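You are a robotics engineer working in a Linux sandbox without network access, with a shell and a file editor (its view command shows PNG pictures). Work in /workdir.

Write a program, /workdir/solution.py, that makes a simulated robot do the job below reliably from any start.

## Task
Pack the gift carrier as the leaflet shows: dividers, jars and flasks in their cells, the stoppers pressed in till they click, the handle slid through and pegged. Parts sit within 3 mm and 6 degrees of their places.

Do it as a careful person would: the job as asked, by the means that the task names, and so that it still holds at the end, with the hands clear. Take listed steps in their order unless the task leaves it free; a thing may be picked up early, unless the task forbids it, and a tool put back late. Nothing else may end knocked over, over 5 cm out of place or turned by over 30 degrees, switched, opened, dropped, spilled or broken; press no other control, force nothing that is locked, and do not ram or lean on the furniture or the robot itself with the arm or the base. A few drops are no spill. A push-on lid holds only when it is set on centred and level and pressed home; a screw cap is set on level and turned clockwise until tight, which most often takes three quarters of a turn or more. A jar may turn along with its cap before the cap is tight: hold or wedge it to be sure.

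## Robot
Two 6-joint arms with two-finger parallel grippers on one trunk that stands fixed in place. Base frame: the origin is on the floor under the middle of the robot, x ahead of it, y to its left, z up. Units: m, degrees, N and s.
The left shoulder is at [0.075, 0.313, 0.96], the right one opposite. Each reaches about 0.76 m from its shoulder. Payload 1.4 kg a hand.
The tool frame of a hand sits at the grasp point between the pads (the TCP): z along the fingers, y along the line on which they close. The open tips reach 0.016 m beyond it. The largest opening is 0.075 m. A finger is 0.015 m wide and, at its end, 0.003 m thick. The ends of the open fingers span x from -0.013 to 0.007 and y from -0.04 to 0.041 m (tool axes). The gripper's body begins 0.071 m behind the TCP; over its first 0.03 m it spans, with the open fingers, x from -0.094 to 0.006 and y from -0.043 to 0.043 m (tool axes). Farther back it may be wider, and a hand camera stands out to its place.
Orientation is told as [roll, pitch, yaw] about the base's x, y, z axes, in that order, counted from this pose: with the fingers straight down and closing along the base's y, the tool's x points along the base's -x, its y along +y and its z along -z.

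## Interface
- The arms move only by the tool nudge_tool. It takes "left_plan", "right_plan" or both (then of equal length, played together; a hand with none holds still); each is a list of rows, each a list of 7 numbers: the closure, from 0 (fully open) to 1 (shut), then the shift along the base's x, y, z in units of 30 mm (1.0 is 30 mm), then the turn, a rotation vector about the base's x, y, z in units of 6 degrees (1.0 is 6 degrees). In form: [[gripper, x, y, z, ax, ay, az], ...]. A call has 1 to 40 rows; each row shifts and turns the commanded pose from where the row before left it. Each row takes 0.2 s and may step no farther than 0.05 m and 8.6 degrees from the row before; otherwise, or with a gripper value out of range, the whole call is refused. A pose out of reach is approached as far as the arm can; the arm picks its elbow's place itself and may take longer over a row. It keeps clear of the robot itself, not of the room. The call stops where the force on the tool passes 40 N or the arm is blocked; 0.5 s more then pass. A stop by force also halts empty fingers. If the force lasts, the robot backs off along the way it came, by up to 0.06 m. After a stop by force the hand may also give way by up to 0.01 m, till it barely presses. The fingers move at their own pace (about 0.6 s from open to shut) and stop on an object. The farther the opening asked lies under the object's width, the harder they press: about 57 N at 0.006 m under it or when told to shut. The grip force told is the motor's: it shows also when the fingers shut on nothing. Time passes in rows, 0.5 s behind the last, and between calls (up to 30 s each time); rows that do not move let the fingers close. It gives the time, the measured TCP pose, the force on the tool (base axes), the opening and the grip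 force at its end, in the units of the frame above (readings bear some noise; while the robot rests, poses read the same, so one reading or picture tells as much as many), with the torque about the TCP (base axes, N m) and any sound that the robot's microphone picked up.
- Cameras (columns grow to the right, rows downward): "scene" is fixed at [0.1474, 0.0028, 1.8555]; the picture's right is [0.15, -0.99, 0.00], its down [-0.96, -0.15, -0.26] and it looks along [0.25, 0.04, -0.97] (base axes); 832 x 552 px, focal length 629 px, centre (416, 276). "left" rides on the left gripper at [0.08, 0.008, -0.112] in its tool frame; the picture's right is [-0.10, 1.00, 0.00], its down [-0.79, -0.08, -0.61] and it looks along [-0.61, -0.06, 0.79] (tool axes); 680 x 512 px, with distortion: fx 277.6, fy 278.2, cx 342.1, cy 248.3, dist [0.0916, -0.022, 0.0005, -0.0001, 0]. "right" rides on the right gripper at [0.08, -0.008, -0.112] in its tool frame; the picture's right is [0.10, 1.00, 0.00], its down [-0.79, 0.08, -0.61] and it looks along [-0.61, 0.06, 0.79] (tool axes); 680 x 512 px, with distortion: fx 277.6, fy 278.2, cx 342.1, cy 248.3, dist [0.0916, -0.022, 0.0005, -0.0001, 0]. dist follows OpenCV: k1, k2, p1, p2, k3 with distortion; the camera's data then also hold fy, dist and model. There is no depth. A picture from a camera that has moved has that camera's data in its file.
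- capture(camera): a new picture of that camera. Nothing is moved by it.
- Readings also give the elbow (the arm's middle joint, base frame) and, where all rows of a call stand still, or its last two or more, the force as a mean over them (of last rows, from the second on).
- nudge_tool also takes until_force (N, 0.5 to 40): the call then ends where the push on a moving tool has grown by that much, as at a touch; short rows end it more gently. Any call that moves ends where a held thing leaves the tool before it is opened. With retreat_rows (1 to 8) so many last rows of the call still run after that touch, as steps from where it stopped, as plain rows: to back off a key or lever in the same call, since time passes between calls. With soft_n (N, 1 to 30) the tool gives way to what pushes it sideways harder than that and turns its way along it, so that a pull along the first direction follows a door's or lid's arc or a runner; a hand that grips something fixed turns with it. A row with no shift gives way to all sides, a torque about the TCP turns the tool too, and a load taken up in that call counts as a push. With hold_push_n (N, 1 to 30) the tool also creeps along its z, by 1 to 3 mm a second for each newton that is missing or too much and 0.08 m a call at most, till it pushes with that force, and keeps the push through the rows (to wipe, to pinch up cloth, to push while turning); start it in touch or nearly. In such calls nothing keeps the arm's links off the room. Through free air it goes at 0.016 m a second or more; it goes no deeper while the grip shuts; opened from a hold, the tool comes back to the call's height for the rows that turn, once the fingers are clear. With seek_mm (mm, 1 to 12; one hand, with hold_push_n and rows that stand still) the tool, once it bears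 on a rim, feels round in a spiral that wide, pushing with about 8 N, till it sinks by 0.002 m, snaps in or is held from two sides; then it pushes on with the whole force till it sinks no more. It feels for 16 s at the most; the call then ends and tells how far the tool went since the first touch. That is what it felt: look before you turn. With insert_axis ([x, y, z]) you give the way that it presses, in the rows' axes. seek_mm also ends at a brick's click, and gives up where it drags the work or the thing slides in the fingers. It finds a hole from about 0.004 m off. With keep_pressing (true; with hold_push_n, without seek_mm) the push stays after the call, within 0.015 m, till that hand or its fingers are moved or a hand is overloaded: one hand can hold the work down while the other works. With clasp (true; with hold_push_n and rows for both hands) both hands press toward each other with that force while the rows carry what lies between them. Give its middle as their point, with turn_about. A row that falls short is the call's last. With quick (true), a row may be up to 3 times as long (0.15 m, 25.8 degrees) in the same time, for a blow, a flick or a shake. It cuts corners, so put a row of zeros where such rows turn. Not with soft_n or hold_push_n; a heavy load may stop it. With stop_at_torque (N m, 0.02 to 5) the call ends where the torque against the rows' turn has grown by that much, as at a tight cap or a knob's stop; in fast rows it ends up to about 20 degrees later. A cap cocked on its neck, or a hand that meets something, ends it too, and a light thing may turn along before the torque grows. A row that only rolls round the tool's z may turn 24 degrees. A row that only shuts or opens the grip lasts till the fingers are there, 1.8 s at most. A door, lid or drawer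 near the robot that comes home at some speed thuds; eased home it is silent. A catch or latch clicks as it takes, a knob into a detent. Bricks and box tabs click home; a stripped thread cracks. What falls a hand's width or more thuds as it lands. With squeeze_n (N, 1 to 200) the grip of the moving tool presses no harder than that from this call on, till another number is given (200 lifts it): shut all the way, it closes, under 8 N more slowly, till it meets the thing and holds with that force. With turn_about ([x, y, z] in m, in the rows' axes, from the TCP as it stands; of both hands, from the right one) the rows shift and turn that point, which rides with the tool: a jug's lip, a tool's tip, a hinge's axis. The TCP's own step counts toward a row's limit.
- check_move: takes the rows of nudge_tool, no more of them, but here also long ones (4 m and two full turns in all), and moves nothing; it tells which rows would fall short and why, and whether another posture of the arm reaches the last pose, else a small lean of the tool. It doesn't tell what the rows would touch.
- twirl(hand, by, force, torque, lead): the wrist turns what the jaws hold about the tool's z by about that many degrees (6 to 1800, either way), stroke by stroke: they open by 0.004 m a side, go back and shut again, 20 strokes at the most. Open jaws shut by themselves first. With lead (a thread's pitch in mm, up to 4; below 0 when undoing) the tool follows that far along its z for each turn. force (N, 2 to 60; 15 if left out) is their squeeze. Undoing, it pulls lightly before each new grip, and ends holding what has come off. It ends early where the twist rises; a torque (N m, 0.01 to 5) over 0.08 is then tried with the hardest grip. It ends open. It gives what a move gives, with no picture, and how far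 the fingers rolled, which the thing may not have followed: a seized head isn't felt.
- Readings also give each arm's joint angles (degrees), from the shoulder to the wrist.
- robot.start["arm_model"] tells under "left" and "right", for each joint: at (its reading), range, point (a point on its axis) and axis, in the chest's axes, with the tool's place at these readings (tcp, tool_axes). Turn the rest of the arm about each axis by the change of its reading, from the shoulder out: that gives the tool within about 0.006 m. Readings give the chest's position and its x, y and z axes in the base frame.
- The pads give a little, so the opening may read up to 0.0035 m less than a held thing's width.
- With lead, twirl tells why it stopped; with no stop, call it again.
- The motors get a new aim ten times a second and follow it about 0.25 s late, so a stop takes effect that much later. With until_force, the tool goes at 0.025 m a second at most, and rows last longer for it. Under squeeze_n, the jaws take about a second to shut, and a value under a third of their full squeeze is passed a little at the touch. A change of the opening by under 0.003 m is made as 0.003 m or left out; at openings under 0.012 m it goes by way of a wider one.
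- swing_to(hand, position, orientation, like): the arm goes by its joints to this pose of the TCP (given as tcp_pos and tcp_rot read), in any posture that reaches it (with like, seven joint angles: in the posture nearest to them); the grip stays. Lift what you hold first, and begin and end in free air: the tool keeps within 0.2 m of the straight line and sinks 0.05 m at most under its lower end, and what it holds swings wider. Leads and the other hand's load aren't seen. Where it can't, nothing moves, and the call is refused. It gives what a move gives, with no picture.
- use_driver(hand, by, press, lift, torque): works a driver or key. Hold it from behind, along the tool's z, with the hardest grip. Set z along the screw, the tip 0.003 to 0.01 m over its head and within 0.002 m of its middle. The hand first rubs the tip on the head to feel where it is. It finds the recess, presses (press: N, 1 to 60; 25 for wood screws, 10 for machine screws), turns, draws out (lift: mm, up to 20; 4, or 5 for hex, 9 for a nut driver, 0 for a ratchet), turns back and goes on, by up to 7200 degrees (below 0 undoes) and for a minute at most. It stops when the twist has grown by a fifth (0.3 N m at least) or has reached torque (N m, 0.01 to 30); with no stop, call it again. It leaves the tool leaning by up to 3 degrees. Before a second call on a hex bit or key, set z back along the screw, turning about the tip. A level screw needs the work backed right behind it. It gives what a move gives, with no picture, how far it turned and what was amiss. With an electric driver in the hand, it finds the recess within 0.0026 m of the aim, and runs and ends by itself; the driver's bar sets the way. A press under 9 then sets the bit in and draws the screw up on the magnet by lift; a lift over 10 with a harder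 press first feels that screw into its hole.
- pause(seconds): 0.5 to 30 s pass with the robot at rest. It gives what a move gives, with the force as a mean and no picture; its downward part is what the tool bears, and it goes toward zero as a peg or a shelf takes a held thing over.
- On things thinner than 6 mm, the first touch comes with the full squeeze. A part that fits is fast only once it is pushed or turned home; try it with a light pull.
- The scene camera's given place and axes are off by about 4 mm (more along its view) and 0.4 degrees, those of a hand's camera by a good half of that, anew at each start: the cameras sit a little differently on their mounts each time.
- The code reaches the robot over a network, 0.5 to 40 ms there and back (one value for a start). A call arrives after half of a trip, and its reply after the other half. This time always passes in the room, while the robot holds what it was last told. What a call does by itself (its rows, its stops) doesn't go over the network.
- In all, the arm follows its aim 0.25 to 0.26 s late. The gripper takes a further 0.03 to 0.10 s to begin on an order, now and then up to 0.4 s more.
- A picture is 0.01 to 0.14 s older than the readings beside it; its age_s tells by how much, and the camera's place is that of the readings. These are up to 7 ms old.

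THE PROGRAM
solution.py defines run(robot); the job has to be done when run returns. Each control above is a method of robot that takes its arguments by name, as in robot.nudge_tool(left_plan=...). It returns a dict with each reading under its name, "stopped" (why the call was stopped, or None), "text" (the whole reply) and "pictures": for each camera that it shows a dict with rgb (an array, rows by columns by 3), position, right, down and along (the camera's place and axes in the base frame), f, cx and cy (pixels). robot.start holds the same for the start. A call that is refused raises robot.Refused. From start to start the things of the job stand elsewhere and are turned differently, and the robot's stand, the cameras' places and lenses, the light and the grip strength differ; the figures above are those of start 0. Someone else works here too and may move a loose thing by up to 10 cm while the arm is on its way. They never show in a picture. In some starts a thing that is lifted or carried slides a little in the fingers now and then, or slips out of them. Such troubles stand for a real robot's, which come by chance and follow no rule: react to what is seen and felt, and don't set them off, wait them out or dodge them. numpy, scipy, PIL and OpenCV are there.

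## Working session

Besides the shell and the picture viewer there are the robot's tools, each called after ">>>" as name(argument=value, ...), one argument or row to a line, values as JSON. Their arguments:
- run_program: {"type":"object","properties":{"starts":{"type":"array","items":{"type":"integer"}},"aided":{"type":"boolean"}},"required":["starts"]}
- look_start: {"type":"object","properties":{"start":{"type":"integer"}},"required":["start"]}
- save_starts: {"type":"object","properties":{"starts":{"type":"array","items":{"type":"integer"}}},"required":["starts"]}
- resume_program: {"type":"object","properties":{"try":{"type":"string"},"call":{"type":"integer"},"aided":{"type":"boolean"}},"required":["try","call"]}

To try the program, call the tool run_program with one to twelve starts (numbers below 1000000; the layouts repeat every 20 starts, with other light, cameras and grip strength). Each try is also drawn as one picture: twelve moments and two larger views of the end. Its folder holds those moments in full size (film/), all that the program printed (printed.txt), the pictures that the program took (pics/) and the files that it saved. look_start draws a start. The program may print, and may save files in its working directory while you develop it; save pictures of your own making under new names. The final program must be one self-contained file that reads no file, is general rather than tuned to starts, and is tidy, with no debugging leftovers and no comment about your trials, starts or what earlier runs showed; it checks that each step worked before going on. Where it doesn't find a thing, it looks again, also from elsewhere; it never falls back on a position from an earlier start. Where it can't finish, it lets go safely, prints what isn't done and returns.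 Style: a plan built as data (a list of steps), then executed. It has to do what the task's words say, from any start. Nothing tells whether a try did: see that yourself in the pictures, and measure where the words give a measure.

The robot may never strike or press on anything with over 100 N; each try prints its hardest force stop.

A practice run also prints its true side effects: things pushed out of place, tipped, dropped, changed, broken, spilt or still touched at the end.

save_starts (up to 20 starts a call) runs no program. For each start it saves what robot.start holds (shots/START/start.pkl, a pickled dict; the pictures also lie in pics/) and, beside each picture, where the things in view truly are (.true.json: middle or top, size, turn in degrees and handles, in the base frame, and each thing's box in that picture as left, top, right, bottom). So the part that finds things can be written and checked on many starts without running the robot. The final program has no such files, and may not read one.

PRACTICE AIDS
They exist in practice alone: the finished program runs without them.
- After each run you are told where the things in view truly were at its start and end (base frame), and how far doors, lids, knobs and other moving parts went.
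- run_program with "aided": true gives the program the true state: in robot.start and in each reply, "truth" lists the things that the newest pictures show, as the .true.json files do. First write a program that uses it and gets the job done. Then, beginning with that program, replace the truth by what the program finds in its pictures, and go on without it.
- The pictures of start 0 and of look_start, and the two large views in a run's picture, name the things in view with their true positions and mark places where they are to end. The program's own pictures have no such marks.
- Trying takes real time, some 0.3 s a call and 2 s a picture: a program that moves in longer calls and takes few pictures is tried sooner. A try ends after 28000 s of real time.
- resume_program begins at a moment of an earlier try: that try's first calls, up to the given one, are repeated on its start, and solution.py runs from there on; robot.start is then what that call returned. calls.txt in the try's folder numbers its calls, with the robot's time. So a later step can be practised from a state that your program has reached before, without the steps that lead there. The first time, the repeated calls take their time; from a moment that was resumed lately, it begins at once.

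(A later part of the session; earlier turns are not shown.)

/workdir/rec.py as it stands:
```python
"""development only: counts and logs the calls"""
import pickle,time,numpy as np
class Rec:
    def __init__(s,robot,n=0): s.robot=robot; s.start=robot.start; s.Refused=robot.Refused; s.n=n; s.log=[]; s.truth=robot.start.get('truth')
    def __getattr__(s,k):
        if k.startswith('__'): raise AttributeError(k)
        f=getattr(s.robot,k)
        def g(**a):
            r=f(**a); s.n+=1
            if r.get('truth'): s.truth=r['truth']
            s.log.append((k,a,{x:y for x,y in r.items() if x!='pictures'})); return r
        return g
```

```bash
cd /workdir && cat src/m_skill.py src/n_job.py 2>/dev/null || ls src
```

```text
# ---------------------------------------------------------------- handling things

LEAD_IN = 24 * MM


def strides(start, end, longest):
    """Distances from start down to end, in strides that grow shorter towards the end."""
    marks, stride = [end], 4 * MM
    while marks[-1] + 1.3 * stride < start:
        marks.append(marks[-1] + stride)
        stride = min(stride + (len(marks) > 3) * 3 * MM, longest)
    return marks[::-1]


def pick(rig, arm, thing, grip, hold):
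    """Looks at a thing from close by and takes hold of it; a card's edges are felt for on the ground and held lightly.

    A hand that takes a card askew swerves once it straddles the card's top, so that the card's foot stays where it is.
    """
    kind, width = thing.kind, thing.kind.widths[grip]
    edgewise = kind.tint is CARD and width > 10 * MM
    on_thing = inverse(thing.T) @ hold.T @ kind.grips[grip]
    before, near = thing.T, backed(thing.T @ on_thing, BACK_OFF)
    views = look_aside(rig, arm, thing, near)
    arm.travel(arm.chain.solve(near), min(width + 2 * hold.play, OPEN))
    locate(rig, thing, views + [rig.look(arm.side)], lift=3 if rig.holder else 0.7)
    if norm(step_to(before @ on_thing, thing.T @ on_thing) / np.repeat([20 * MM, 15 * DEG], 3)) > 1:
        raise NoWay(f"the {kind.name} lies otherwise than it did")
    tool, swerve = thing.T @ on_thing, np.zeros(3)
    if kind.tint is CARD and angle_between(hold.T[:3, 2], before[:3, 2]) > 0.1 * DEG:
        tool = thing.T @ leaning(before[2, 1] - thing.T[2, 1]) @ on_thing
        swerve = (thing.T - tool @ inverse(kind.grips[grip]))[:3, 3]
    way = [backed(moved(tool, swerve * np.clip(1 - distance / 14, 0, 1)), distance * MM) for distance in (43, 33, 24, 16, 9, 4, 0, -3)]
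    arm.refuge = arm.T
    arm.creep(way[:6])
    try:
        arm.creep(way[6:7 + edgewise])
    except Blocked:
        arm.relax()
    arm.squeeze = LIGHT_SQUEEZE if edgewise else FULL_SQUEEZE
    arm.open_to(0)
    if not arm.grasps(width):
        arm.open_to(min(width + 2 * hold.play, OPEN))
        raise Lost(f"the fingers missed the {kind.name}")
    thing.T = way[6] @ inverse(kind.grips[grip])
    arm.held, arm.failures = thing, 0
    arm.grip = arm.seat = inverse(kind.grips[grip])
    thing.step = thing.host = None


def take(rig, thing, way_out, goal):
    """Takes hold of a thing for the first leg of its way to a goal; gives the arm and where that leg ends."""
    arm, grip, hold, stand = first_leg(rig, thing, way_out, goal)
    alike = norm(step_to(thing.kind.grips, thing.kind.grips[grip]) / np.repeat([20 * MM, 30 * DEG], 3))
    rig.park(rig.other(arm))
    try:
        pick(rig, arm, thing, grip, hold)
    except Trouble:
        thing.handicap[list(SIDES).index(arm.side)] += 2 * np.exp(-alike ** 2)
        raise
    return arm, stand


def let_go(arm, play):
    arm.held, arm.refuge, arm.squeeze = None, None, FULL_SQUEEZE
    arm.open_to(min(arm.opening + 2 * play + 1 * MM, OPEN))
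    arm.line(backed(arm.goal, BACK_OFF), rest=2)


def best_hold(rig, arm, stand):
    for daring in (0, 3 * MM):
        hold = holds(rig, arm, arm.held, stand, inverse(arm.grip)[None], np.array([arm.opening]), daring)[0]
        if np.isfinite(hold.cost):
            break
    return hold


def hover(rig, arm, stand):
    hold = best_hold(rig, arm, stand)
    if not np.isfinite(hold.cost):
        raise NoWay(f"the {arm.held.kind.name} cannot be set down as it lies in the hand")
    tool = stand.lift(hold.T, arm.side) @ hold.T @ inverse(arm.grip)
    if stand.has_on_its_way(arm.held):
        expect(arm.line(tool, rest=2), f"raising the {arm.held.kind.name}")
    else:
        arm.travel(arm.chain.solve(tool))
    arm.refuge = arm.T
    return hold


def put_down(rig, arm, stand):
    thing = arm.held
    hold = hover(rig, arm, stand)
    with contextlib.suppress(Lost):
        gauge(rig, arm, [rig.look(arm.side)])
    tool, middle = hold.T @ inverse(arm.grip), carry(arm.grip, thing.kind.middle[None])[0]
    try:
        arm.creep([moved(tool, height * MM * EZ) for height in (24, 15, 8, 3)], middle)
        arm.creep([moved(tool, -1 * MM * EZ)], middle, 1 * MM, 0)
    except Blocked:
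        arm.relax()
        if (arm.T - tool)[2, 3] > 8 * MM * (1 + arm.failures):
            rig.table.bad_spots.append(thing.middle)
            raise
    let_go(arm, hold.play)
    rig.table.put(thing, hold.T)
    locate(rig, thing, [rig.look(arm.side), *look_aside(rig, arm, thing, arm.T)])


def set_aside(rig, arm):
    """Puts the held thing down wherever that is easiest."""
    rig.park(rig.other(arm))
    stands = [(toll + best_hold(rig, arm, stand).cost, stand) for stand, toll in stopovers(rig, arm.held)]
    if not stands:
        raise NoWay(f"there is no room for the {arm.held.kind.name}")
    put_down(rig, arm, min(stands, key=lambda each: each[0])[1])


def fetch(rig, thing, way_out, goal):
    """Takes a thing in a grip in which it can be brought to its goal, putting it down on the way if need be."""
    for _ in range(4):
        arm, stand = take(rig, thing, way_out, goal)
        arm.refuge = moved(arm.goal, way_out)
        expect(arm.relax() or arm.line(arm.refuge), f"lifting the {thing.kind.name}")
        if stand is goal:
            return arm
        put_down(rig, arm, stand)
    raise NoWay(f"no good grip on the {thing.kind.name}")


def hand_over(rig, giver, goal):
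    """Passes a card on to the other hand, for the one that holds it cannot bring it to its goal."""
    thing, taker = giver.held, rig.other(giver)
    q, grip, twin = meeting(rig, giver, goal)
    giver.travel(q)
    pick(rig, taker, thing, grip, Hold(thing.T @ twin, 9 * MM, 0))
    let_go(giver, 9 * MM)
    rig.park(giver)
    return taker


def watch(rig, arm, focus, ahead):
    """Has the other hand's camera look at some points, from beyond the poses `ahead` of the busy arm."""
    watcher = rig.other(arm)
    busy = sum((arm.solids(q) for q in arm.chain.solve(ahead) if np.isfinite(q).all()), arm.solids(arm.q))
    busy = sum((arm.held.kind.shape.solids.at(tool @ arm.grip) for tool in ahead[:-1]), busy)
    screens = rig.table.screens(arm.held) + arm.solids(arm.chain.solve(ahead[0]))
    watcher.travel(vantage(rig, watcher, focus, ahead[0][:3, 1], rig.surroundings() + busy, screens), OPEN)


class Insertion:
    """Brings a held thing from the far end of a stand's way to its seat; distances are counted back from there."""

    def __init__(self, rig, arm, step, stand):
        self.rig, self.arm, self.step, self.thing = rig, arm, step, arm.held
        self.hold, self.swing, self.grip = hover(rig, arm, stand), stand.swing, arm.grip
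        kind, R = step.kind, stand.T[:3, :3].T @ self.hold.T[:3, :3]
        self.twin, self.out = pose(R, kind.middle - R @ kind.middle), rig.table.carrier.T[:3, :3] @ unit(step.way)
        self.short, self.at = (self.hold.T @ inverse(self.twin) - stand.T)[:3, 3] @ self.out, norm(stand.way)
        self.bias = np.zeros(3)
        depth = kind.skin @ self.hold.T[:3, :3].T @ self.out
        self.front, self.tip = kind.skin[depth < depth.min() + 25 * MM], kind.skin[depth < depth.min() + 1 * MM].mean(axis=0)

    def place(self, distance):
        return moved(self.step.place(self.rig.table) @ self.twin, self.out * distance + self.bias - self.thing.drift)

    def tool(self, distance):
        return self.place(distance) @ inverse(self.arm.grip)

    @property
    def point(self):
        """The thing's tip in the tool's frame."""
        return carry(self.arm.grip, self.tip[None])[0]

    def offset(self):
        """How far the thing's tip is from its seat along the way, and how far it is off the way."""
        miss = (carry(self.thing.T, self.tip[None]) - carry(self.place(0), self.tip[None]))[0]
        return miss @ self.out, norm(np.cross(miss, self.out))

    def advance(self, end, give=0.0):
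        """Steers by the thing's tip; a bar is steered by where it passes the first window, and turned about that."""
        for distance in strides(self.at, end, 14 * MM):
            inside = self.step.narrows[0] - distance
            if self.thing.shape is HANDLE and inside > 0:
                self.arm.creep([self.tool(distance)], self.point + inside * self.out @ self.tool(0)[:3, :3], 0.5 * MM, 0.5)
            else:
                self.arm.creep([self.tool(distance)], self.point, give, 0 if give else 0.3)
        self.at = end

    def watch(self):
        ahead = np.array([self.tool(self.at), self.tool((self.at + self.short) / 2), self.tool(self.short),
                          backed(self.tool(self.short), BACK_OFF)])
        with contextlib.suppress(NoWay):
            watch(self.rig, self.arm, carry(self.place(self.at - 10 * MM), self.front), ahead)

    def look(self, shift=0.7):
        """Views from both hands, in which the carrier and the host are measured. A bar is also seen from above."""
        rig, arm = self.rig, self.arm
        views = [rig.look(name) for name in [arm.side, rig.other(arm).side] + ["scene"] * (self.thing.shape is HANDLE)]
        anchor(rig, views)
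        if self.step.on:
            locate(rig, self.step.host(rig.table), views, shift, 0.3, 0.2)
        return views

    def check(self):
        gauge(self.rig, self.arm, self.look())
        if angle_between(self.grip[:3, 2], self.arm.grip[:3, 2]) > 9 * DEG:
            raise NoWay(f"the {self.step.kind.name} has swung in the hand")

    def swing_in(self):
        hinge = pose(p=self.place(self.at)[:3, 3])
        turns = [hinge @ pose(turn(EZ * angle * DEG * SIDES[self.arm.side])) @ inverse(hinge) for angle in (23, 16, 11, 7, 3, 0)]
        self.arm.creep([each @ self.tool(self.at) for each in turns], self.point)
        self.check()

    def pass_through(self, narrow):
        """Stops just before a narrow place, and goes on if the tip is in line with it.

        Else it draws back and tries anew, in the end also a little to each side.
        """
        bar, across = self.thing.shape is HANDLE, self.rig.table.carrier.T[:3, 1]
        for a, b in ((0, 0), (0, 0), (1, 0), (-1, 0), (0, 1), (0, -1)):
            self.bias = 2 * MM * (a * np.cross(self.out, across) + b * across)
            try:
                self.advance(max(narrow + 3 * MM, -0.7 * MM))
                if bar:
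                    self.check()
                if self.offset()[1] < self.step.within:
                    self.advance(max(narrow - 7 * MM, self.short - 1 * MM), 1 * MM)
                    if self.offset()[0] < max(narrow - 3 * MM, self.short + 5 * MM):
                        return
                    self.arm.relax()
            except Blocked:
                self.arm.relax()
            self.at = narrow + LEAD_IN
            expect(self.arm.line(self.tool(self.at), rest=2), f"drawing back the {self.step.kind.name}")
            if not bar:
                self.check()
        raise Blocked(f"the {self.step.kind.name} does not go in")

    def lower(self):
        """Sets the thing down; a vessel is raised and set down anew till it lands in the middle of its cell."""
        for left in range(6, 0, -1):
            along, aside = self.offset()
            if abs(along - self.short) > 1.3 * MM:
                self.advance(self.short - 0.7 * MM, 1 * MM)
            elif self.thing.kind.filled and aside > 0.9 * MM and left > 1:
                self.arm.line(self.tool(9 * MM), rest=0)
                self.arm.creep([self.tool(height * MM) for height in (5.5, 2.5, -0.5)], self.point)

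    def slot(self):
        """Pushes a card home. If it wedges itself, it is let go for a moment to straighten, for it would lift the carrier."""
        arm = self.arm
        for _ in range(3):
            with contextlib.suppress(Blocked):
                return self.lower()
            arm.relax()
            arm.open_to(8 * MM)
            arm.open_to(0)
            if not arm.grasps(3 * MM):
                return None
            self.check()
            self.at = max(self.offset()[0], self.short)
        raise Blocked(f"the {self.step.kind.name} does not go home")

    def draw_along(self):
        """Lowers a peg, which takes the handle along to its middle, for that slides at the lightest touch."""
        table, axis = self.rig.table, self.rig.table.carrier.T[:3, 0]
        handle = self.step.host(table)
        table.put(handle, moved(handle.T, -axis * (axis @ (handle.middle - table.carrier.middle))))
        self.advance(self.short - 0.7 * MM, 0.2 * MM)

    def lodge(self):
        self.advance(1.5 * MM, 1 * MM)

    def release(self):
        self.rig.surveyed = False
        let_go(self.arm, self.hold.play)
        self.rig.table.put(self.thing, self.place(0))

    def press(self):
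        """Pushes with the shut fingertips on the thing's top, so that what it sits in can rock but is not dragged."""
        rig, arm, tool = self.rig, self.arm, self.tool(0)
        edge = np.array([0.5 - np.clip(60 * tool[2, 0], -5.5, 5.5), 0, 15.5]) * MM
        point = carry(arm.grip @ inverse(arm.seat), edge[None])[0]
        home = moved(tool, (carry(self.place(0), 2 * self.thing.kind.middle[None]) - carry(tool, point[None]))[0])
        arm.refuge = arm.T
        arm.open_to(0)
        arm.line(moved(home, 27 * MM * self.out))
        with contextlib.suppress(Blocked):
            arm.creep([moved(home, height * MM * self.out) for height in (20, 14, 9, 5)], point)
        arm.press(moved(home, 1 * MM * self.out), point, -self.out)
        self.thing.clicked = rig.snapped
        arm.line(moved(home, 20 * MM * self.out), arm.refuge, rest=2)

    def inspect(self):
        """Looks where the thing has ended up. Till then any trouble calls for a survey, lest the thing be lost track of."""
        rig, thing = self.rig, self.thing
        if thing.clicked:
            self.step.claim(rig.table, thing)
        views = self.look(1.5)
        if not thing.clicked:
            locate(rig, thing, views, 1.5, 3, 1)
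            self.step.claim(rig.table, thing)
        rig.surveyed = True

    def centre(self):
        self.advance(0.5 * MM, 1 * MM)
        self.arm.send([], rest=3)
        self.check()
        for _ in range(6):
            if abs(self.offset()[0]) > 0.7 * MM:
                self.arm.lead = self.arm.lead - np.r_[0.7 * self.offset()[0] * self.out, 0, 0, 0]
                self.arm.line(self.tool(0), rest=2)

    def perform(self):
        rig, step = self.rig, self.step
        rig.snapped = False
        self.watch()
        self.check()
        if self.swing:
            self.swing_in()
        for narrow in [narrow for narrow in step.narrows if narrow + LEAD_IN < self.at + 1 * MM]:
            if self.at > narrow + LEAD_IN + 1 * MM:
                self.advance(narrow + LEAD_IN, 1 * MM)
                if step.kind.shape is HANDLE:
                    self.watch()
                self.check()
            self.pass_through(narrow)
            self.bias = np.zeros(3)
        for action in step.ending:
            action(self)
        self.inspect()
        rig.park(rig.other(self.arm))


# ---------------------------------------------------------------- the steps of the job

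class Survey:
    """Looks over the table, and finds anew whatever is not where it was."""

    name, attempts = "finding the parts", 14

    def done(self, rig):
        return rig.surveyed and rig.table.carrier

    def ready(self, rig):
        return True

    def perform(self, rig):
        views = rig.tour()
        if rig.table is None:
            rig.calibrate(views)
        else:
            rig.table.follow_boards(views)
        table = rig.table
        kinds = [KINDS["carrier"]] if rig.holder else KINDS.values()
        for thing in [thing for thing in table.things if thing.kind in kinds and not thing.step]:
            if not still_there(rig, thing, views):
                table.lose(thing)
        for kind in kinds:
            steps = [step for step in PACKING if step.kind is kind and step.host(table) and not step.part(table)]
            table.search(kind, views, [step.place(table) for step in steps if table.lost], 4 + 8 * min(rig.tried[self], 3))
            if kind.shape is CARRIER:
                table.chart()
            for step, thing in itertools.product(steps, table.of(kind)):
                if norm(thing.T[:3, 3] - step.place(table)[:3, 3]) < 12 * MM:
                    step.claim(table, thing)
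        rig.surveyed = rig.tried[self] > 2 or all(len(table.of(kind)) == CONTENTS.get(kind.name, 1) for kind in kinds)


class DrawNear:
    """Slides the carrier to where both arms reach it well."""

    name, attempts = "drawing the carrier near", 3

    def done(self, rig):
        table = rig.table
        return table and table.carrier and norm(step_to(table.carrier.T, table.berth) / np.repeat([20 * MM, 6 * DEG], 3)) < 1

    def ready(self, rig):
        return rig.table and rig.table.carrier and not rig.holder

    def perform(self, rig):
        table, carrier = rig.table, rig.table.carrier
        carrier.T = carrier.twin_near(pose(turn(-90 * DEG * EZ)))
        berth = berth_for_carrier(rig, carrier)
        if berth is not None:
            arm, _ = take(rig, carrier, 1 * MM * EZ, Stand(berth, 1 * MM * EZ))
            try:
                expect(arm.line(berth @ inverse(carrier.twin_near(berth)) @ arm.goal, pace=8 * MM, rest=2), "sliding the carrier")
            finally:
                let_go(arm, 5 * MM)
                carrier.T = carrier.twin_near(berth)
                table.put(carrier, pose(turn(EZ * heading(carrier.T[:3, 0])), np.r_[carrier.T[:2, 3], TABLE]))
            locate(rig, carrier, [rig.look(arm.side), rig.look("scene")], 3, 0.1, 0.02)
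        table.berth = carrier.T


class Review:
    """Measures the packed vessels once more, for they can be nudged while their neighbours go in.

    Whatever is amiss by then gets another chance, before the handle bars the way.
    """

    name, attempts = "checking the vessels", 4

    def done(self, rig):
        return rig.reviewed

    def ready(self, rig):
        return rig.table and rig.table.carrier and not rig.holder

    def perform(self, rig):
        table, views = rig.table, []
        vessels = [thing for thing in table.things if thing.step and thing.kind.filled]
        tops = carry(table.carrier.T, np.array([(x, y, 110) for x in (-65, 0, 65) for y in (-32, 32)]) * MM)
        for side, arm in rig.arms.items():
            arm.travel(vantage(rig, arm, tops, unit([-0.5, 0.6 * SIDES[side], 1]), rig.obstacles(arm), table.screens(*vessels)), OPEN)
            views.append(rig.look(side))
            rig.park(arm)
        anchor(rig, views)
        for thing in vessels:
            locate(rig, thing, views, 1.5, 0.4, 0.3)
        rig.reviewed = True
        for step in PACKING:
            rig.tried[step] = min(rig.tried[step], step.attempts - 2)


SET_DOWN = Insertion.lower, Insertion.release
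SLOT = Insertion.slot, Insertion.release
PRESS_HOME = Insertion.lodge, Insertion.release, Insertion.press
CENTRE = Insertion.centre, Insertion.release
PIN = Insertion.draw_along, Insertion.lower, Insertion.release


class Pack:
    """Packs one part. Its `seat` and its `way` out are given in the carrier's frame, in millimetres.

    Before the `narrows`, which lie at these distances from the seat, it has to be `within` so much of its line.
    It sits `on` the part of an earlier step, or else in the carrier itself. `ending` is what brings it home.
    It is put in anew if it is then seen more than `near` from its seat, or later on a little more;
    a vessel that misses once more is aimed against its drift.
    """

    attempts = 9

    def __init__(self, name, seat, way, narrows, ending=SET_DOWN, within=1.5, near=1.6, yaw=0, on=None, short=(), swing=0):
        self.name, self.kind = f"the {name} at {seat[0]:g} mm from the carrier's middle", KINDS[name]
        self.seat, self.way = pose(turn(EZ * yaw * DEG), np.array(seat) * MM), np.array(way) * MM
        self.narrows, self.within, self.near = [each * MM for each in narrows], within * MM, near * MM
        self.ending, self.on, self.short, self.swing = ending, on, short, swing

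    def part(self, table):
        return next((thing for thing in table.things if thing.step is self), None)

    def host(self, table):
        return self.on.part(table) if self.on else table.carrier

    def place(self, table):
        """Where the part has to end."""
        if not self.on:
            return table.carrier.T @ self.seat
        return self.host(table).twin_near(self.on.place(table)) @ inverse(self.on.seat) @ self.seat

    def claim(self, table, thing):
        """Notes that a thing is in. A stopper that has clicked is one with its flask."""
        thing.step, thing.host = self, self.host(table)
        if thing.clicked:
            thing.T, thing.host.shape = self.place(table), STOPPERED_FLASK

    def miss(self, table):
        """How far the part is from its seat. It cannot lie below that, and the handle can only be off along its way."""
        miss = self.part(table).middle - carry(self.place(table), self.kind.middle[None])[0]
        miss[2] -= np.clip(miss[2], -3 * MM, 0)
        return abs(miss @ table.carrier.T[:3, 0]) if self.ending is CENTRE and norm(miss) < 5 * MM else norm(miss)

    def done(self, rig):
        thing = rig.table and self.part(rig.table)
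        if not thing or self.ending is PRESS_HOME or not self.host(rig.table):
            return thing and thing.clicked
        place = self.place(rig.table)
        lean = angle_between(thing.twin_near(place)[:3, 2], place[:3, 2])
        return thing.settled and self.miss(rig.table) < self.near + max(0.3, 0.2 * thing.refits) * MM and lean < 5 * DEG

    def ready(self, rig):
        thing = rig.table and self.part(rig.table)
        return rig.table and self.host(rig.table) and not (thing and thing.refits > 3)

    def perform(self, rig):
        table, arm, R = rig.table, rig.holder, rig.table.carrier.T[:3, :3]
        thing, stand = self.part(table), Stand(self.place(table), R @ self.way, short=self.short, swing=self.swing)
        if arm and (thing or arm.held.kind is not self.kind):
            set_aside(rig, arm)
        elif arm and self.kind.tint is not CARD and (arm.failures % 4 == 3 or not np.isfinite(best_hold(rig, arm, stand).cost)):
            with contextlib.suppress(NoWay):
                set_aside(rig, arm)
        if thing:
            thing.refits += 1
            back = 0.5 * MM if self.ending is CENTRE else self.narrows[-1] + LEAD_IN
            stand = Stand(self.place(table), R @ unit(self.way) * back, short=self.short)
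            arm = fetch(rig, thing, stand.way, stand)
        else:
            arm = rig.holder or fetch(rig, self.next_part(table), 40 * MM * EZ, stand)
        if self.kind.tint is CARD and not np.isfinite(best_hold(rig, arm, stand).cost):
            arm = hand_over(rig, arm, stand)
        thing = arm.held
        rig.reviewed &= not self.kind.filled
        Insertion(rig, arm, self, stand).perform()
        thing.settled = self.miss(table) < self.near + 0.15 * MM * thing.refits
        if thing.refits and self.kind.filled and not thing.settled:
            thing.drift = np.clip(thing.drift + 0.5 * (thing.T - self.place(table))[:3, 3] * [1, 1, 0], -1.5 * MM, 1.5 * MM)

    def next_part(self, table):
        loose = [thing for thing in table.of(self.kind) if not thing.step]
        if not loose:
            raise Lost(f"no {self.kind.name} is in sight")
        return min(loose, key=lambda thing: thing.T[0, 3] + 0.1 * (thing.T[2, 2] < 0.9) + 0.1 * thing.handicap.max() + 0.3 * thing.shunned)


FLASKS = [Pack("flask", (x, 32.5, 5.5), (0, 0, 80), [56, -4]) for x in (65, 0, -65)]
BAR = Pack("handle", (0, 0, 141), (262, 0, 0), [238, 38], CENTRE, within=2.0, near=1.4)
PLAN = [
    Survey(),
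    DrawNear(),
    Pack("long divider", (0, 0, 5.5), (0, 0, 68), [44], SLOT, near=2.4, short=(15, 28), swing=32),
    *[Pack("short divider", (x, 0, 5.5), (0, 0, 80), [56, 44], SLOT, within=1.2, near=2.4, yaw=90, short=(12,)) for x in (-32.5, 32.5)],
    *FLASKS,
    *[Pack("stopper", (x, 32.5, 109.4), (0, 0, 35), [11], PRESS_HOME, within=1.0, on=flask) for x, flask in zip((65, 0, -65), FLASKS)],
    *[Pack(name, (x, -32.5, 5.5), (0, 0, 80), [56, -4]) for name, x in (("ajvar jar", -65), ("plum butter jar", 0), ("apricot jar", 65))],
    Review(),
    BAR,
    *[Pack("peg", (x, 0, 135), (0, 0, 48), [24], PIN, within=1.0, near=2.0, on=BAR, short=(7, 13)) for x in (-116, 116)]]
PACKING = [step for step in PLAN if isinstance(step, Pack)]


# ---------------------------------------------------------------- working through the plan

SETBACKS = Trouble, ValueError, LookupError  # The last two are raised by sums on pictures that show too little.


def recover(rig, trouble):
    """Gets both hands clear after something has gone wrong."""
    print(f"Trying again: {trouble}")
    new_dead_end = isinstance(trouble, NoWay) and str(trouble) != rig.last_trouble
    held_back = isinstance(trouble, Blocked) and bool(rig.holder)
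    rig.surveyed &= new_dead_end or held_back
    rig.last_trouble = str(trouble)
    for arm in sorted(rig.arms.values(), key=lambda arm: bool(arm.held or arm.refuge is not None)):
        with contextlib.suppress(*SETBACKS, rig.robot.Refused):
            if arm.held:
                arm.failures += 1
                arm.open_to(0)
                if "left the tool" in str(trouble) or arm.opening < 1 * MM:
                    rig.table.lose(arm.held)
                    arm.held, rig.surveyed = None, False
            if arm.refuge is not None:
                arm.relax()
                arm.line(arm.refuge)
            if arm.held and arm.held.kind is BAR.kind and norm((arm.held.T - BAR.place(rig.table))[:2, 3]) < 12 * MM:
                let_go(arm, 7 * MM)
                rig.surveyed = False
            if not arm.held:
                rig.park(arm)


def next_step(rig):
    return next((step for step in PLAN if rig.tried[step] < step.attempts and not step.done(rig) and step.ready(rig)), None)


def attempt(rig, step):
    rig.tried[step] += 1
    try:
        step.perform(rig)
    except (*SETBACKS, rig.robot.Refused) as trouble:
        recover(rig, trouble)


def withdraw(rig):
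    """Sets down what is still held and takes the hands clear."""
    for arm in sorted(rig.arms.values(), key=lambda arm: not arm.held):
        for _ in range(3):
            try:
                if arm.held:
                    set_aside(rig, arm)
                rig.park(arm)
            except (*SETBACKS, rig.robot.Refused) as trouble:
                recover(rig, trouble)


def run(robot):
    rig = Rig(robot)
    while step := next_step(rig):
        attempt(rig, step)
    withdraw(rig)
    undone = [step.name for step in PACKING if not step.done(rig)]
    print("Not done: " + "; ".join(undone) if undone else "The carrier is packed.")
```

```bash
cd /workdir && cat harness.py && cat stub.py && echo '{"troubles":3,"until":2}' > cfg.json && cp stub.py solution.py
```

```text
"""development only: checkpoints, logs and overlays round sol.py"""
import pickle,time,json,os,copyreg,traceback,sol
from sol import *
from dev import overlay,mont,U,kname
from rec import Rec
def _kind(n): return KINDS[n]
def idx(s): return PACKING.index(s) if isinstance(s,Pack) else {Survey:-2,DrawNear:-1,Review:11.5}[type(s)]
def _step(i): return next(s for s in PLAN if idx(s)==i)
copyreg.pickle(Kind,lambda k:(_kind,(k.name,))); [copyreg.pickle(c,lambda s:(_step,(idx(s),))) for c in (Pack,Survey,DrawNear,Review)]
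def _shape(n): return getattr(sol,n)
_names={id(v):k for k,v in vars(sol).items() if isinstance(v,Shape)}
copyreg.pickle(Shape,lambda s:(_shape,(_names[id(s)],)) if id(s) in _names else s.__reduce_ex__(2))
BUF=[]
LOG=[]; OUT=None; S=dict(tag='',n=0,ims=[],lab=[])
def say(*a):
    if BUF: print('%4d'%BUF[-1][0],'   creep',BUF[0][1],' '.join(b[2] for b in BUF),BUF[-1][3],file=OUT); BUF.clear()
    print('%4d'%S['r'].n,*a,file=OUT,flush=True)
def true_miss(rig,thing,T):
    tr=S['r'].truth or []; mid=carry(T,thing.kind.middle[None])[0]; c=[u for u in tr if 'gift' in u['name']]; us=[u for u in tr if kname(u)==thing.kind.name]
    if not us or not c or not rig.table.carrier or thing.shape is CARRIER: return ''
    u=min(us,key=lambda u:norm(np.array(u['centre'])-mid)); e=mid-u['centre']-(rig.table.carrier.middle-c[0]['centre'])
    return 'err '+f1(e*1000)+' tilt %.0f/%d'%(np.arccos(T[2,2])/DEG,u['tilt'])+(' BAD' if norm(e)>.004 else '')
def f1(v): return ' '.join('%.1f'%x for x in np.ravel(v))
def flush():
    if S['ims']: mont(S['ims'],6,'ov_%s.jpg'%S['tag'],labels=S['lab'])
    S['ims']=[]; S['lab']=[]
def hook():
    bf=sol.best_fit
    def best_fit(rig,thing,views,*a):
        T0=thing.T
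        try: m=bf(rig,thing,views,*a); bad=None
        except Lost as e: m=Match(T0); bad=e
        c=thing.kind.middle[None]; d=np.r_[(carry(m.T,c)-carry(T0,c))[0],step_to(T0,m.T)[3:]]*U
        say('   fit',thing.kind.name,''.join(v.name[0] for v in views),'%.2f n%d'%(m.score,m.count),'d',f1(d),true_miss(rig,thing,m.T))
        if (thing.kind.shape is not CARRIER or bad or len(views)==1) and len(views)<4:
            for v in views:
                try: S['ims'].append(overlay(v,[(thing.shape,m.T)],others=rig.table.screens(thing),pad=25,box_=260)); S['lab'].append('%d %s %.2f'%(S['r'].n,v.name[0],m.score))
                except Exception: pass
        if bad: raise bad
        return m
    sol.best_fit=best_fit
    snd=Arm.send
    def send(self,aims,rest=0,o={}):
        a0=self.aim; r=snd(self,aims,rest); rep=self.rig.reply
        LOG.append(dict(side=self.side,n=S['r'].n,a0=a0,aims=np.array(aims),aim=self.aim,read=self.read,rest=rest,o=o,held=self.held and self.held.kind.name,F=self.reading('ft_force'),stopped=r))
        extra=[l for l in rep['text'].split('\n') if any(w in l.lower() for w in('sound','heard','click','thud','short','slip','left the'))]
        if r or o or extra: say('   send',self.side[0],'->',r,[e for e in extra if e!=r],'F',f1(self.reading('ft_force')))
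        return r
    Arm.send=send
    crp=Arm.creep
    def creep(self,goals,point=np.zeros(3),guided=0.,*a):
        for g in goals:
            w=unit((g-self.goal)[:3,3])
            try: crp(self,[g],point,guided,*a)
            finally: m=(carry(g,point[None])-carry(self.T,point[None]))[0]*1000; BUF.append((S['r'].n,self.side[0],'%.1f%s%.0f'%(norm(np.cross(m,w)),'/g'[bool(guided)],m@w),'lead '+f1(self.lead[:3]*1000)+' F '+f1(self.reading('ft_force'))))
    Arm.creep=creep
    prs=Arm.press; st=Arm.steer
    def press(self,goal,point,way):
        ms=[]
        def steer(self,goal,point,way,gains,give):
            m=(carry(goal,point[None])-carry(self.T,point[None]))[0]*1000; ms.append('%.1f,%.1f/%.0f/%.0fN'%(m[0],m[1],m@way,self.reading('ft_force')@way)); return st(self,goal,point,way,gains,give)
        Arm.steer=steer
        try: return prs(self,goal,point,way)
        finally: Arm.steer=st; say('   press',' '.join(ms),'F',f1(self.reading('ft_force')))
    Arm.press=press
    tr=Rig.tour
    def tour(rig):
        V=tr(rig)
        if rig.table:
            rb,rp=rig.robot,rig.reply; rig.robot=None; rig.reply={a:b for a,b in rp.items() if a!='pictures'}; pickle.dump((rig,V),open('tour%d.pkl'%rb.n,'wb')); rig.robot=rb; rig.reply=rp
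        return V
    Rig.tour=tour
    pk=sol.pick
    def pick(rig,arm,thing,grip,hold):
        G=thing.kind.grips[grip]; say(' pick',thing.kind.name,arm.side,'at',f1(thing.middle*1000),'up %.2f'%thing.T[2,2],'grip',f1(G[:3,3]*1000),'lean %.0f'%(np.arctan2(-G[0,2],-G[2,2])/DEG),'tilt %.0f cost %.1f play %.1f'%(angle_between((hold.T@G)[:3,2],-EZ)/DEG,hold.cost,hold.play*1000))
        pk(rig,arm,thing,grip,hold); say('   opening %.1f'%(arm.opening*1000),arm.reading('finger_force'))
    sol.pick=pick
def key(rep): return [round(x,4) for s in SIDES for x in rep[s+'_tcp_pos']]
def find_ck(start):
    best=[]
    for l in open('/workdir/cks.txt'):
        path,k=l.split(' ',1); best.append((-np.abs(np.array(json.loads(k))-key(start)).max(),path))
    return max(best)[1]
def save(rig):
    k=rig.robot.n
    open('/workdir/cks.txt','a').write('%s/ck%d.pkl %s\n'%(os.getcwd(),k,json.dumps(key(rig.reply))))
    r,rep=rig.robot,rig.reply; rig.robot=None; rig.reply={a:b for a,b in rep.items() if a!='pictures'}
    pickle.dump((rig,k,r.n),open('ck%d.pkl'%k,'wb')); rig.robot=r; pickle.dump(LOG,open('log.pkl','wb'))
def report(rig,step):
    t=isinstance(step,Pack) and rig.table and step.part(rig.table)
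    if not t: return ''
    C=rig.table.carrier.T; want=carry(step.seat,t.kind.middle[None])[0]; s='mine '+f1((carry(inverse(C),t.middle[None])[0]-want)*1000)
    tr=S['r'].truth
    if tr:
        c=[u for u in tr if 'gift' in u['name']]; us=[u for u in tr if kname(u)==t.kind.name]
        if c and us:
            Ct=pose(turn(EZ*c[0]['yaw']*DEG),np.array(c[0]['centre'])-[0,0,.086]); e=min(((carry(inverse(Ct),np.array([u['centre']]))[0]-want,u['tilt']) for u in us),key=lambda x:norm(x[0])); s+=' | true '+f1(e[0]*1000)+' tilt %d'%e[1]
    return s
def verdict(rig):
    r=S['r']; seen={}
    if r.truth is None: return ''
    for c in('scene','left','right'):
        for t in r.capture(camera=c).get('truth',[]): seen[t['name'],tuple(t['centre'])]=t
    c=[u for u in seen.values() if u['name']=='gift carrier']
    if not c or not rig.table or not rig.table.carrier: return 'no carrier'
    mine=heading(rig.table.carrier.T[:3,0])/DEG; yaw=c[0]['yaw']+180*round((mine-c[0]['yaw'])/180); yaw=np.clip(mine,yaw-.5,yaw+.5)
    Ct=pose(turn(EZ*yaw*DEG),np.array(c[0]['centre'])-[0,0,.086]); out=[]
    for k,s in enumerate(PACKING):
        want=carry(s.seat,s.kind.middle[None])[0]-EZ*.0008*(k>11); es=[(norm(carry(inverse(Ct),np.array([u['centre']]))[0]-want)*1000,u['tilt']) for u in seen.values() if kname(u)==s.kind.name]
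        e=min(es) if es else None; out.append('?' if not e or e[0]>60 else '%.1f'%e[0]+('/%d!'%e[1] if 4<e[1]<176 else ''))
    return 'true '+' '.join(out)
def upgrade(rig):
    if not hasattr(rig,'tried'):
        rig.tried=collections.Counter(); rig.surveyed=True; tb=rig.table; tb.lost=[]; tb.berth=tb.carrier.T[:2,3]
        for a in rig.arms.values(): a.failures=0
        for t in tb.things: t.refits=0; t.host=t.step and t.step.host(tb); t.clicked=bool(t.step and t.kind.name=='stopper')
    for a in rig.arms.values(): a.squeeze=getattr(a,'squeeze',200); a.last_squeeze=getattr(a,'last_squeeze',200)
    if json.load(open('/workdir/cfg.json')).get('fresh'): rig.tried=collections.Counter()
    rig.snapped=False; rig.last_trouble=None; rig.reviewed=getattr(rig,'reviewed',False)
    for t in rig.table.things+rig.table.lost:
        t.shunned=getattr(t,'shunned',0); t.drift=getattr(t,'drift',np.zeros(3)); rig.table.bad_spots=getattr(rig.table,'bad_spots',[])
        if not hasattr(t,'settled'): t.settled=True
        if not hasattr(t,'shape'): t.shape=STOPPERED_FLASK if any(u.host is t and u.clicked for u in rig.table.things) else t.kind.shape
        if t.handicap.shape[1]!=len(t.kind.grips): t.handicap=np.zeros((2,len(t.kind.grips)))
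def run(robot):
    global OUT
    OUT=open('dev.txt','w'); cfg=json.load(open('/workdir/cfg.json')); r=S['r']=Rec(robot); hook(); t0=time.time()
    if robot.start['time']>1:
        rig,_,r.n=pickle.load(open(find_ck(robot.start),'rb')); upgrade(rig); rig.robot=r; rig.reply=dict(rig.reply,**{k:v for k,v in robot.start.items() if k!='pictures'})
    else: rig=Rig(r)
    rec=sol.recover; notes=[]
    def recover(rig,e):
        where='<'.join(f.name for f in traceback.extract_tb(e.__traceback__)[::-1] if 'harness' not in f.filename and f.name not in('perform','attempt','expect'))
        say('TROUBLE',type(e).__name__,e,where); notes.append('%s@%d %s %s'%(S['tag'],r.n,str(e)[:70].replace('stopped in ',''),where))
        rb,rp=rig.robot,rig.reply; rig.robot=None; rig.reply={a:b for a,b in rp.items() if a!='pictures'}; pickle.dump((rig,0,r.n),open('tr%d.pkl'%r.n,'wb')); rig.robot=rb; rig.reply=rp
        with contextlib.redirect_stdout(OUT): rec(rig,e)
    sol.recover=recover
    try:
        if cfg.get('script'):
            exec(open(cfg['script']).read(),dict(globals(),rig=rig,cfg=cfg)); save(rig); say('done script')
            if not cfg.get('then'): return
        while (step:=next_step(rig)) and idx(step)<cfg.get('until',99) and len(notes)<cfg.get('troubles',6):
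            k=idx(step); S['tag']=str(k); say('STEP',k,step.name[:22]); n0=r.n
            if isinstance(step,Pack) and step.part(rig.table): notes.append('%s@%d refit %s'%(k,r.n,report(rig,step)))
            attempt(rig,step); S['tag']='%s_%d'%(k,n0); flush(); save(rig)
            say('done' if step.done(rig) else 'NOT done',k,'t %.0f real %.0f'%(rig.reply['time'],time.time()-t0),report(rig,step))
            if k==11.5: [say('   review',idx(s),report(rig,s)) for s in PACKING if s.kind.filled]
        if not step: withdraw(rig); notes.append(verdict(rig))
    except Exception as e:
        say(traceback.format_exc()); save(rig); print('CRASH',S['tag'],repr(e))
    finally:
        flush(); pickle.dump(LOG,open('log.pkl','wb')); print('\n'.join(notes)); print('undone',[k for k,s in enumerate(PACKING) if not s.done(rig)],'calls',r.n,'real %.0f'%(time.time()-t0))
import sys; sys.path.insert(0,'/workdir')
from harness import run
```

```bash
cd /workdir && echo '{"troubles":3,"until":3}' > cfg.json
```

```text
(no output)
```

>>> run_program(
  starts=[140,141,145,154,157,147],
  aided=true,
)

```text
start 140: the program ran to its end; ended at 338 s after 213 calls; force stops 0; side effects: none; picture: runs/060_start140/film.png
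truly, at the start (base frame, m): gift carrier middle [0.505, 0.102, 0.846], turned -93.0 degrees; long card divider middle [0.604, -0.207, 0.798], turned -86.0 degrees; carrier handle middle [0.461, -0.183, 0.787], turned -93.0 degrees; small ajvar jar middle [0.466, 0.275, 0.818], turned -90.0 degrees; brandy flask middle [0.566, 0.451, 0.827], turned -90.0 degrees; small plum butter jar middle [0.485, 0.453, 0.818], turned 119.0 degrees; brandy flask middle [0.566, 0.363, 0.827], turned -90.0 degrees; small apricot jar middle [0.484, 0.356, 0.818], turned -145.0 degrees; brandy flask middle [0.566, 0.275, 0.827], turned -90.0 degrees; short card divider middle [0.554, -0.21, 0.798], turned -86.0 degrees; handle peg middle [0.367, -0.162, 0.777], turned -9.0 degrees; short card divider middle [0.506, -0.213, 0.798], turned -86.0 degrees; handle peg middle [0.397, -0.326, 0.777], turned 11.0 degrees; flask stopper middle [0.417, 0.427, 0.783], turned 91.0 degrees; flask stopper middle [0.408, 0.307, 0.784], turned 47.0 degrees; flask stopper middle [0.358, 0.252, 0.784], turned 91.0 degrees
truly, at the end (base frame, m): gift carrier middle [0.415, 0.083, 0.846], turned -89.0 degrees; long card divider middle [0.415, 0.083, 0.794], turned -89.0 degrees; carrier handle middle [0.461, -0.183, 0.787], turned -93.0 degrees; small ajvar jar middle [0.466, 0.275, 0.818], turned -90.0 degrees; brandy flask middle [0.566, 0.451, 0.827], turned -90.0 degrees; small plum butter jar middle [0.485, 0.453, 0.818], turned 119.0 degrees; brandy flask middle [0.566, 0.363, 0.827], turned -90.0 degrees; small apricot jar middle [0.484, 0.356, 0.818], turned -145.0 degrees; brandy flask middle [0.566, 0.275, 0.827], turned -90.0 degrees; short card divider middle [0.415, 0.051, 0.794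], turned -179.0 degrees; handle peg middle [0.363, -0.162, 0.777], turned -9.0 degrees; short card divider middle [0.414, 0.116, 0.794], turned -179.0 degrees; flask stopper middle [0.417, 0.427, 0.783], turned 91.0 degrees; flask stopper middle [0.408, 0.307, 0.784], turned 47.0 degrees; flask stopper middle [0.358, 0.252, 0.784], turned 91.0 degrees; divider board middle [0.494, -0.214, 0.778], turned -86.0 degrees

undone [3, 4, 5, 6, 7, 8, 9, 10, 11, 12, 13, 14] calls 213 real 321

start 141: the program ran to its end; ended at 327 s after 191 calls; force stops 0; side effects: none; picture: runs/060_start141/film.png
truly, at the start (base frame, m): gift carrier middle [0.493, 0.04, 0.846], turned -101.0 degrees; long card divider middle [0.602, -0.252, 0.798], turned -85.0 degrees; carrier handle middle [0.452, -0.264, 0.787], turned -85.0 degrees; small ajvar jar middle [0.468, 0.232, 0.818], turned -90.0 degrees; brandy flask middle [0.568, 0.408, 0.827], turned -90.0 degrees; small plum butter jar middle [0.473, 0.453, 0.818], turned -126.0 degrees; brandy flask middle [0.568, 0.32, 0.827], turned -90.0 degrees; small apricot jar middle [0.468, 0.32, 0.818], turned -90.0 degrees; brandy flask middle [0.568, 0.232, 0.827], turned -90.0 degrees; short card divider middle [0.552, -0.256, 0.798], turned -85.0 degrees; handle peg middle [0.389, -0.235, 0.792], turned -85.0 degrees; short card divider middle [0.504, -0.26, 0.798], turned -85.0 degrees; handle peg middle [0.425, -0.321, 0.777], turned 19.0 degrees; flask stopper middle [0.351, 0.448, 0.783], turned 162.0 degrees; flask stopper middle [0.407, 0.274, 0.784], turned -5.0 degrees; flask stopper middle [0.358, 0.128, 0.773], turned -71.0 degrees
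truly, at the end (base frame, m): gift carrier middle [0.428, 0.0, 0.846], turned -87.0 degrees; long card divider middle [0.428, -0.001, 0.794], turned -87.0 degrees; carrier handle middle [0.45, -0.264, 0.787], turned -85.0 degrees; small ajvar jar middle [0.468, 0.232, 0.818], turned -90.0 degrees; brandy flask middle [0.568, 0.408, 0.827], turned -90.0 degrees; small plum butter jar middle [0.473, 0.453, 0.818], turned -126.0 degrees; brandy flask middle [0.568, 0.32, 0.827], turned -90.0 degrees; small apricot jar middle [0.468, 0.32, 0.818], turned -90.0 degrees; brandy flask middle [0.568, 0.232, 0.827], turned -90.0 degrees; short card divider middle [0.429, -0.033, 0.794], turned -177.0 degrees; handle peg middle [0.387, -0.235, 0.792], turned -85.0 degrees; short card divider middle [0.426, 0.032, 0.794], turned -176.0 degrees; handle peg middle [0.418, -0.322, 0.777], turned 19.0 degrees; flask stopper middle [0.351, 0.448, 0.783], turned 162.0 degrees; flask stopper middle [0.407, 0.274, 0.784], turned -5.0 degrees; flask stopper middle [0.358, 0.128, 0.773], turned -71.0 degrees

undone [3, 4, 5, 6, 7, 8, 9, 10, 11, 12, 13, 14] calls 191 real 300

start 145: the program ran to its end; ended at 327 s after 192 calls; force stops 0; side effects: none; picture: runs/060_start145/film.png
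truly, at the start (base frame, m): gift carrier middle [0.491, -0.052, 0.846], turned -102.0 degrees; long card divider middle [0.604, -0.368, 0.798], turned -96.0 degrees; carrier handle middle [0.453, -0.414, 0.786], turned 88.0 degrees; small ajvar jar middle [0.468, 0.132, 0.818], turned -90.0 degrees; brandy flask middle [0.552, 0.324, 0.827], turned 42.0 degrees; small plum butter jar middle [0.468, 0.308, 0.818], turned -90.0 degrees; brandy flask middle [0.568, 0.22, 0.827], turned -90.0 degrees; small apricot jar middle [0.468, 0.22, 0.818], turned -90.0 degrees; brandy flask middle [0.568, 0.132, 0.827], turned -90.0 degrees; short card divider middle [0.554, -0.362, 0.798], turned -96.0 degrees; handle peg middle [0.392, -0.462, 0.777], turned 30.0 degrees; short card divider middle [0.507, -0.357, 0.798], turned -96.0 degrees; handle peg middle [0.537, -0.448, 0.777], turned -8.0 degrees; flask stopper middle [0.36, 0.283, 0.784], turned -137.0 degrees; flask stopper middle [0.354, 0.195, 0.783], turned 89.0 degrees; flask stopper middle [0.364, 0.089, 0.783], turned 174.0 degrees
truly, at the end (base frame, m): gift carrier middle [0.411, -0.059, 0.846], turned -91.0 degrees; long card divider middle [0.411, -0.059, 0.794], turned 89.0 degrees; carrier handle middle [0.452, -0.414, 0.786], turned 88.0 degrees; small ajvar jar middle [0.468, 0.132, 0.818], turned -90.0 degrees; brandy flask middle [0.552, 0.324, 0.827], turned 42.0 degrees; small plum butter jar middle [0.468, 0.308, 0.818], turned -90.0 degrees; brandy flask middle [0.568, 0.22, 0.827], turned -90.0 degrees; small apricot jar middle [0.468, 0.22, 0.818], turned -90.0 degrees; brandy flask middle [0.568, 0.132, 0.827], turned -90.0 degrees; short card divider middle [0.411, -0.092, 0.794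], turned 179.0 degrees; handle peg middle [0.393, -0.462, 0.777], turned 30.0 degrees; short card divider middle [0.411, -0.026, 0.794], turned -1.0 degrees; handle peg middle [0.537, -0.448, 0.777], turned -8.0 degrees; flask stopper middle [0.36, 0.283, 0.784], turned -137.0 degrees; flask stopper middle [0.354, 0.195, 0.783], turned 89.0 degrees; flask stopper middle [0.364, 0.089, 0.783], turned 174.0 degrees

undone [3, 4, 5, 6, 7, 8, 9, 10, 11, 12, 13, 14] calls 192 real 298

start 154: the program ran to its end; ended at 333 s after 199 calls; force stops 0; side effects: none; picture: runs/060_start154/film.png
truly, at the start (base frame, m): gift carrier middle [0.523, -0.01, 0.846], turned -90.0 degrees; long card divider middle [0.599, -0.288, 0.798], turned -91.0 degrees; carrier handle middle [0.458, -0.407, 0.783], turned -98.0 degrees; small ajvar jar middle [0.472, 0.183, 0.818], turned -91.0 degrees; brandy flask middle [0.564, 0.38, 0.827], turned -175.0 degrees; small plum butter jar middle [0.472, 0.388, 0.818], turned -113.0 degrees; brandy flask middle [0.554, 0.282, 0.827], turned -61.0 degrees; small apricot jar middle [0.475, 0.271, 0.818], turned -91.0 degrees; brandy flask middle [0.572, 0.181, 0.827], turned -91.0 degrees; short card divider middle [0.549, -0.287, 0.798], turned -91.0 degrees; handle peg middle [0.414, -0.265, 0.777], turned -179.0 degrees; short card divider middle [0.501, -0.285, 0.798], turned -91.0 degrees; handle peg middle [0.41, -0.391, 0.777], turned -127.0 degrees; flask stopper middle [0.376, 0.395, 0.784], turned -81.0 degrees; flask stopper middle [0.366, 0.313, 0.784], turned -67.0 degrees; flask stopper middle [0.363, 0.169, 0.784], turned 48.0 degrees
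truly, at the end (base frame, m): gift carrier middle [0.409, -0.002, 0.846], turned -91.0 degrees; long card divider middle [0.409, -0.002, 0.794], turned -91.0 degrees; carrier handle middle [0.457, -0.406, 0.783], turned -97.0 degrees; small ajvar jar middle [0.472, 0.183, 0.818], turned -91.0 degrees; brandy flask middle [0.564, 0.38, 0.827], turned -175.0 degrees; small plum butter jar middle [0.472, 0.388, 0.818], turned -113.0 degrees; brandy flask middle [0.554, 0.282, 0.827], turned -61.0 degrees; small apricot jar middle [0.475, 0.271, 0.818], turned -91.0 degrees; brandy flask middle [0.572, 0.181, 0.827], turned -91.0 degrees; short card divider middle [0.409, -0.034, 0.794], turned 179.0 degrees; handle peg middle [0.411, -0.265, 0.777], turned -179.0 degrees; short card divider middle [0.41, 0.031, 0.794], turned 179.0 degrees; handle peg middle [0.408, -0.391, 0.777], turned -128.0 degrees; flask stopper middle [0.376, 0.395, 0.784], turned -81.0 degrees; divider board middle [0.488, -0.285, 0.778], turned -92.0 degrees; preserves board middle [0.49, 0.271, 0.771], turned -91.0 degrees

undone [3, 4, 5, 6, 7, 8, 9, 10, 11, 12, 13, 14] calls 199 real 281

start 157: the program ran to its end; ended at 380 s after 231 calls; force stops 0; side effects: none; picture: runs/060_start157/film.png
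truly, at the start (base frame, m): gift carrier middle [0.469, 0.138, 0.846], turned -95.0 degrees; long card divider middle [0.599, -0.143, 0.798], turned -87.0 degrees; carrier handle middle [0.45, -0.151, 0.787], turned -87.0 degrees; small ajvar jar middle [0.468, 0.332, 0.818], turned -90.0 degrees; brandy flask middle [0.598, 0.55, 0.827], turned 123.0 degrees; small plum butter jar middle [0.444, 0.625, 0.788], turned 4.0 degrees; brandy flask middle [0.564, 0.398, 0.827], turned 90.0 degrees; small apricot jar middle [0.468, 0.42, 0.818], turned -90.0 degrees; brandy flask middle [0.567, 0.314, 0.827], turned 12.0 degrees; short card divider middle [0.549, -0.146, 0.798], turned -87.0 degrees; handle peg middle [0.401, -0.279, 0.777], turned 21.0 degrees; short card divider middle [0.502, -0.148, 0.798], turned -87.0 degrees; handle peg middle [0.509, -0.251, 0.777], turned 148.0 degrees; flask stopper middle [0.34, 0.501, 0.773], turned -37.0 degrees; flask stopper middle [0.523, 0.482, 0.783], turned -167.0 degrees; flask stopper middle [0.338, 0.353, 0.774], turned 8.0 degrees
truly, at the end (base frame, m): gift carrier middle [0.416, 0.128, 0.846], turned -90.0 degrees; long card divider middle [0.415, 0.128, 0.794], turned -90.0 degrees; carrier handle middle [0.449, -0.151, 0.787], turned -87.0 degrees; small ajvar jar middle [0.468, 0.332, 0.818], turned -90.0 degrees; brandy flask middle [0.598, 0.55, 0.827], turned 123.0 degrees; small plum butter jar middle [0.444, 0.625, 0.788], turned 4.0 degrees; brandy flask middle [0.564, 0.398, 0.827], turned 90.0 degrees; small apricot jar middle [0.468, 0.42, 0.818], turned -90.0 degrees; brandy flask middle [0.567, 0.314, 0.827], turned 12.0 degrees; short card divider middle [0.416, 0.096, 0.794], turned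 -180.0 degrees; handle peg middle [0.4, -0.279, 0.777], turned 21.0 degrees; short card divider middle [0.415, 0.16, 0.794], turned 0.0 degrees; handle peg middle [0.507, -0.25, 0.777], turned 148.0 degrees; flask stopper middle [0.34, 0.501, 0.773], turned -37.0 degrees; flask stopper middle [0.523, 0.482, 0.783], turned -167.0 degrees; flask stopper middle [0.338, 0.353, 0.774], turned 8.0 degrees
2@194 refit mine -1.5 -1.3 1.7 | true -0.5 -0.0 2.5 tilt 2
undone [3, 4, 5, 6, 7, 8, 9, 10, 11, 12, 13, 14] calls 231 real 309

start 147: the program ran to its end; ended at 324 s after 192 calls; force stops 0; side effects: none; picture: runs/060_start147/film.png
truly, at the start (base frame, m): gift carrier middle [0.505, -0.066, 0.846], turned -110.0 degrees; long card divider middle [0.594, -0.352, 0.798], turned -86.0 degrees; carrier handle middle [0.445, -0.362, 0.787], turned -86.0 degrees; small ajvar jar middle [0.468, 0.132, 0.818], turned -90.0 degrees; brandy flask middle [0.593, 0.344, 0.827], turned -165.0 degrees; small plum butter jar middle [0.467, 0.427, 0.788], turned -1.0 degrees; brandy flask middle [0.571, 0.242, 0.827], turned -87.0 degrees; small apricot jar middle [0.485, 0.214, 0.818], turned -79.0 degrees; brandy flask middle [0.568, 0.132, 0.827], turned -90.0 degrees; short card divider middle [0.544, -0.355, 0.798], turned -86.0 degrees; handle peg middle [0.41, -0.429, 0.777], turned 13.0 degrees; short card divider middle [0.496, -0.358, 0.798], turned -86.0 degrees; handle peg middle [0.383, -0.487, 0.777], turned -27.0 degrees; flask stopper middle [0.383, 0.308, 0.784], turned -90.0 degrees; flask stopper middle [0.338, 0.223, 0.774], turned -154.0 degrees; flask stopper middle [0.338, 0.359, 0.773], turned 31.0 degrees
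truly, at the end (base frame, m): gift carrier middle [0.41, -0.05, 0.846], turned -92.0 degrees; long card divider middle [0.41, -0.05, 0.794], turned 88.0 degrees; carrier handle middle [0.444, -0.362, 0.787], turned -86.0 degrees; small ajvar jar middle [0.468, 0.132, 0.818], turned -90.0 degrees; brandy flask middle [0.593, 0.344, 0.827], turned -165.0 degrees; small plum butter jar middle [0.467, 0.427, 0.788], turned -1.0 degrees; brandy flask middle [0.571, 0.242, 0.827], turned -87.0 degrees; small apricot jar middle [0.485, 0.214, 0.818], turned -79.0 degrees; brandy flask middle [0.568, 0.132, 0.827], turned -90.0 degrees; short card divider middle [0.409, -0.082, 0.794], turned -2.0 degrees; handle peg middle [0.411, -0.429, 0.777], turned 13.0 degrees; short card divider middle [0.411, -0.018, 0.794], turned -2.0 degrees; handle peg middle [0.381, -0.486, 0.777], turned -27.0 degrees; flask stopper middle [0.383, 0.308, 0.784], turned -90.0 degrees; flask stopper middle [0.338, 0.223, 0.774], turned -154.0 degrees; flask stopper middle [0.338, 0.359, 0.773], turned 31.0 degrees

undone [3, 4, 5, 6, 7, 8, 9, 10, 11, 12, 13, 14] calls 192 real 296
```

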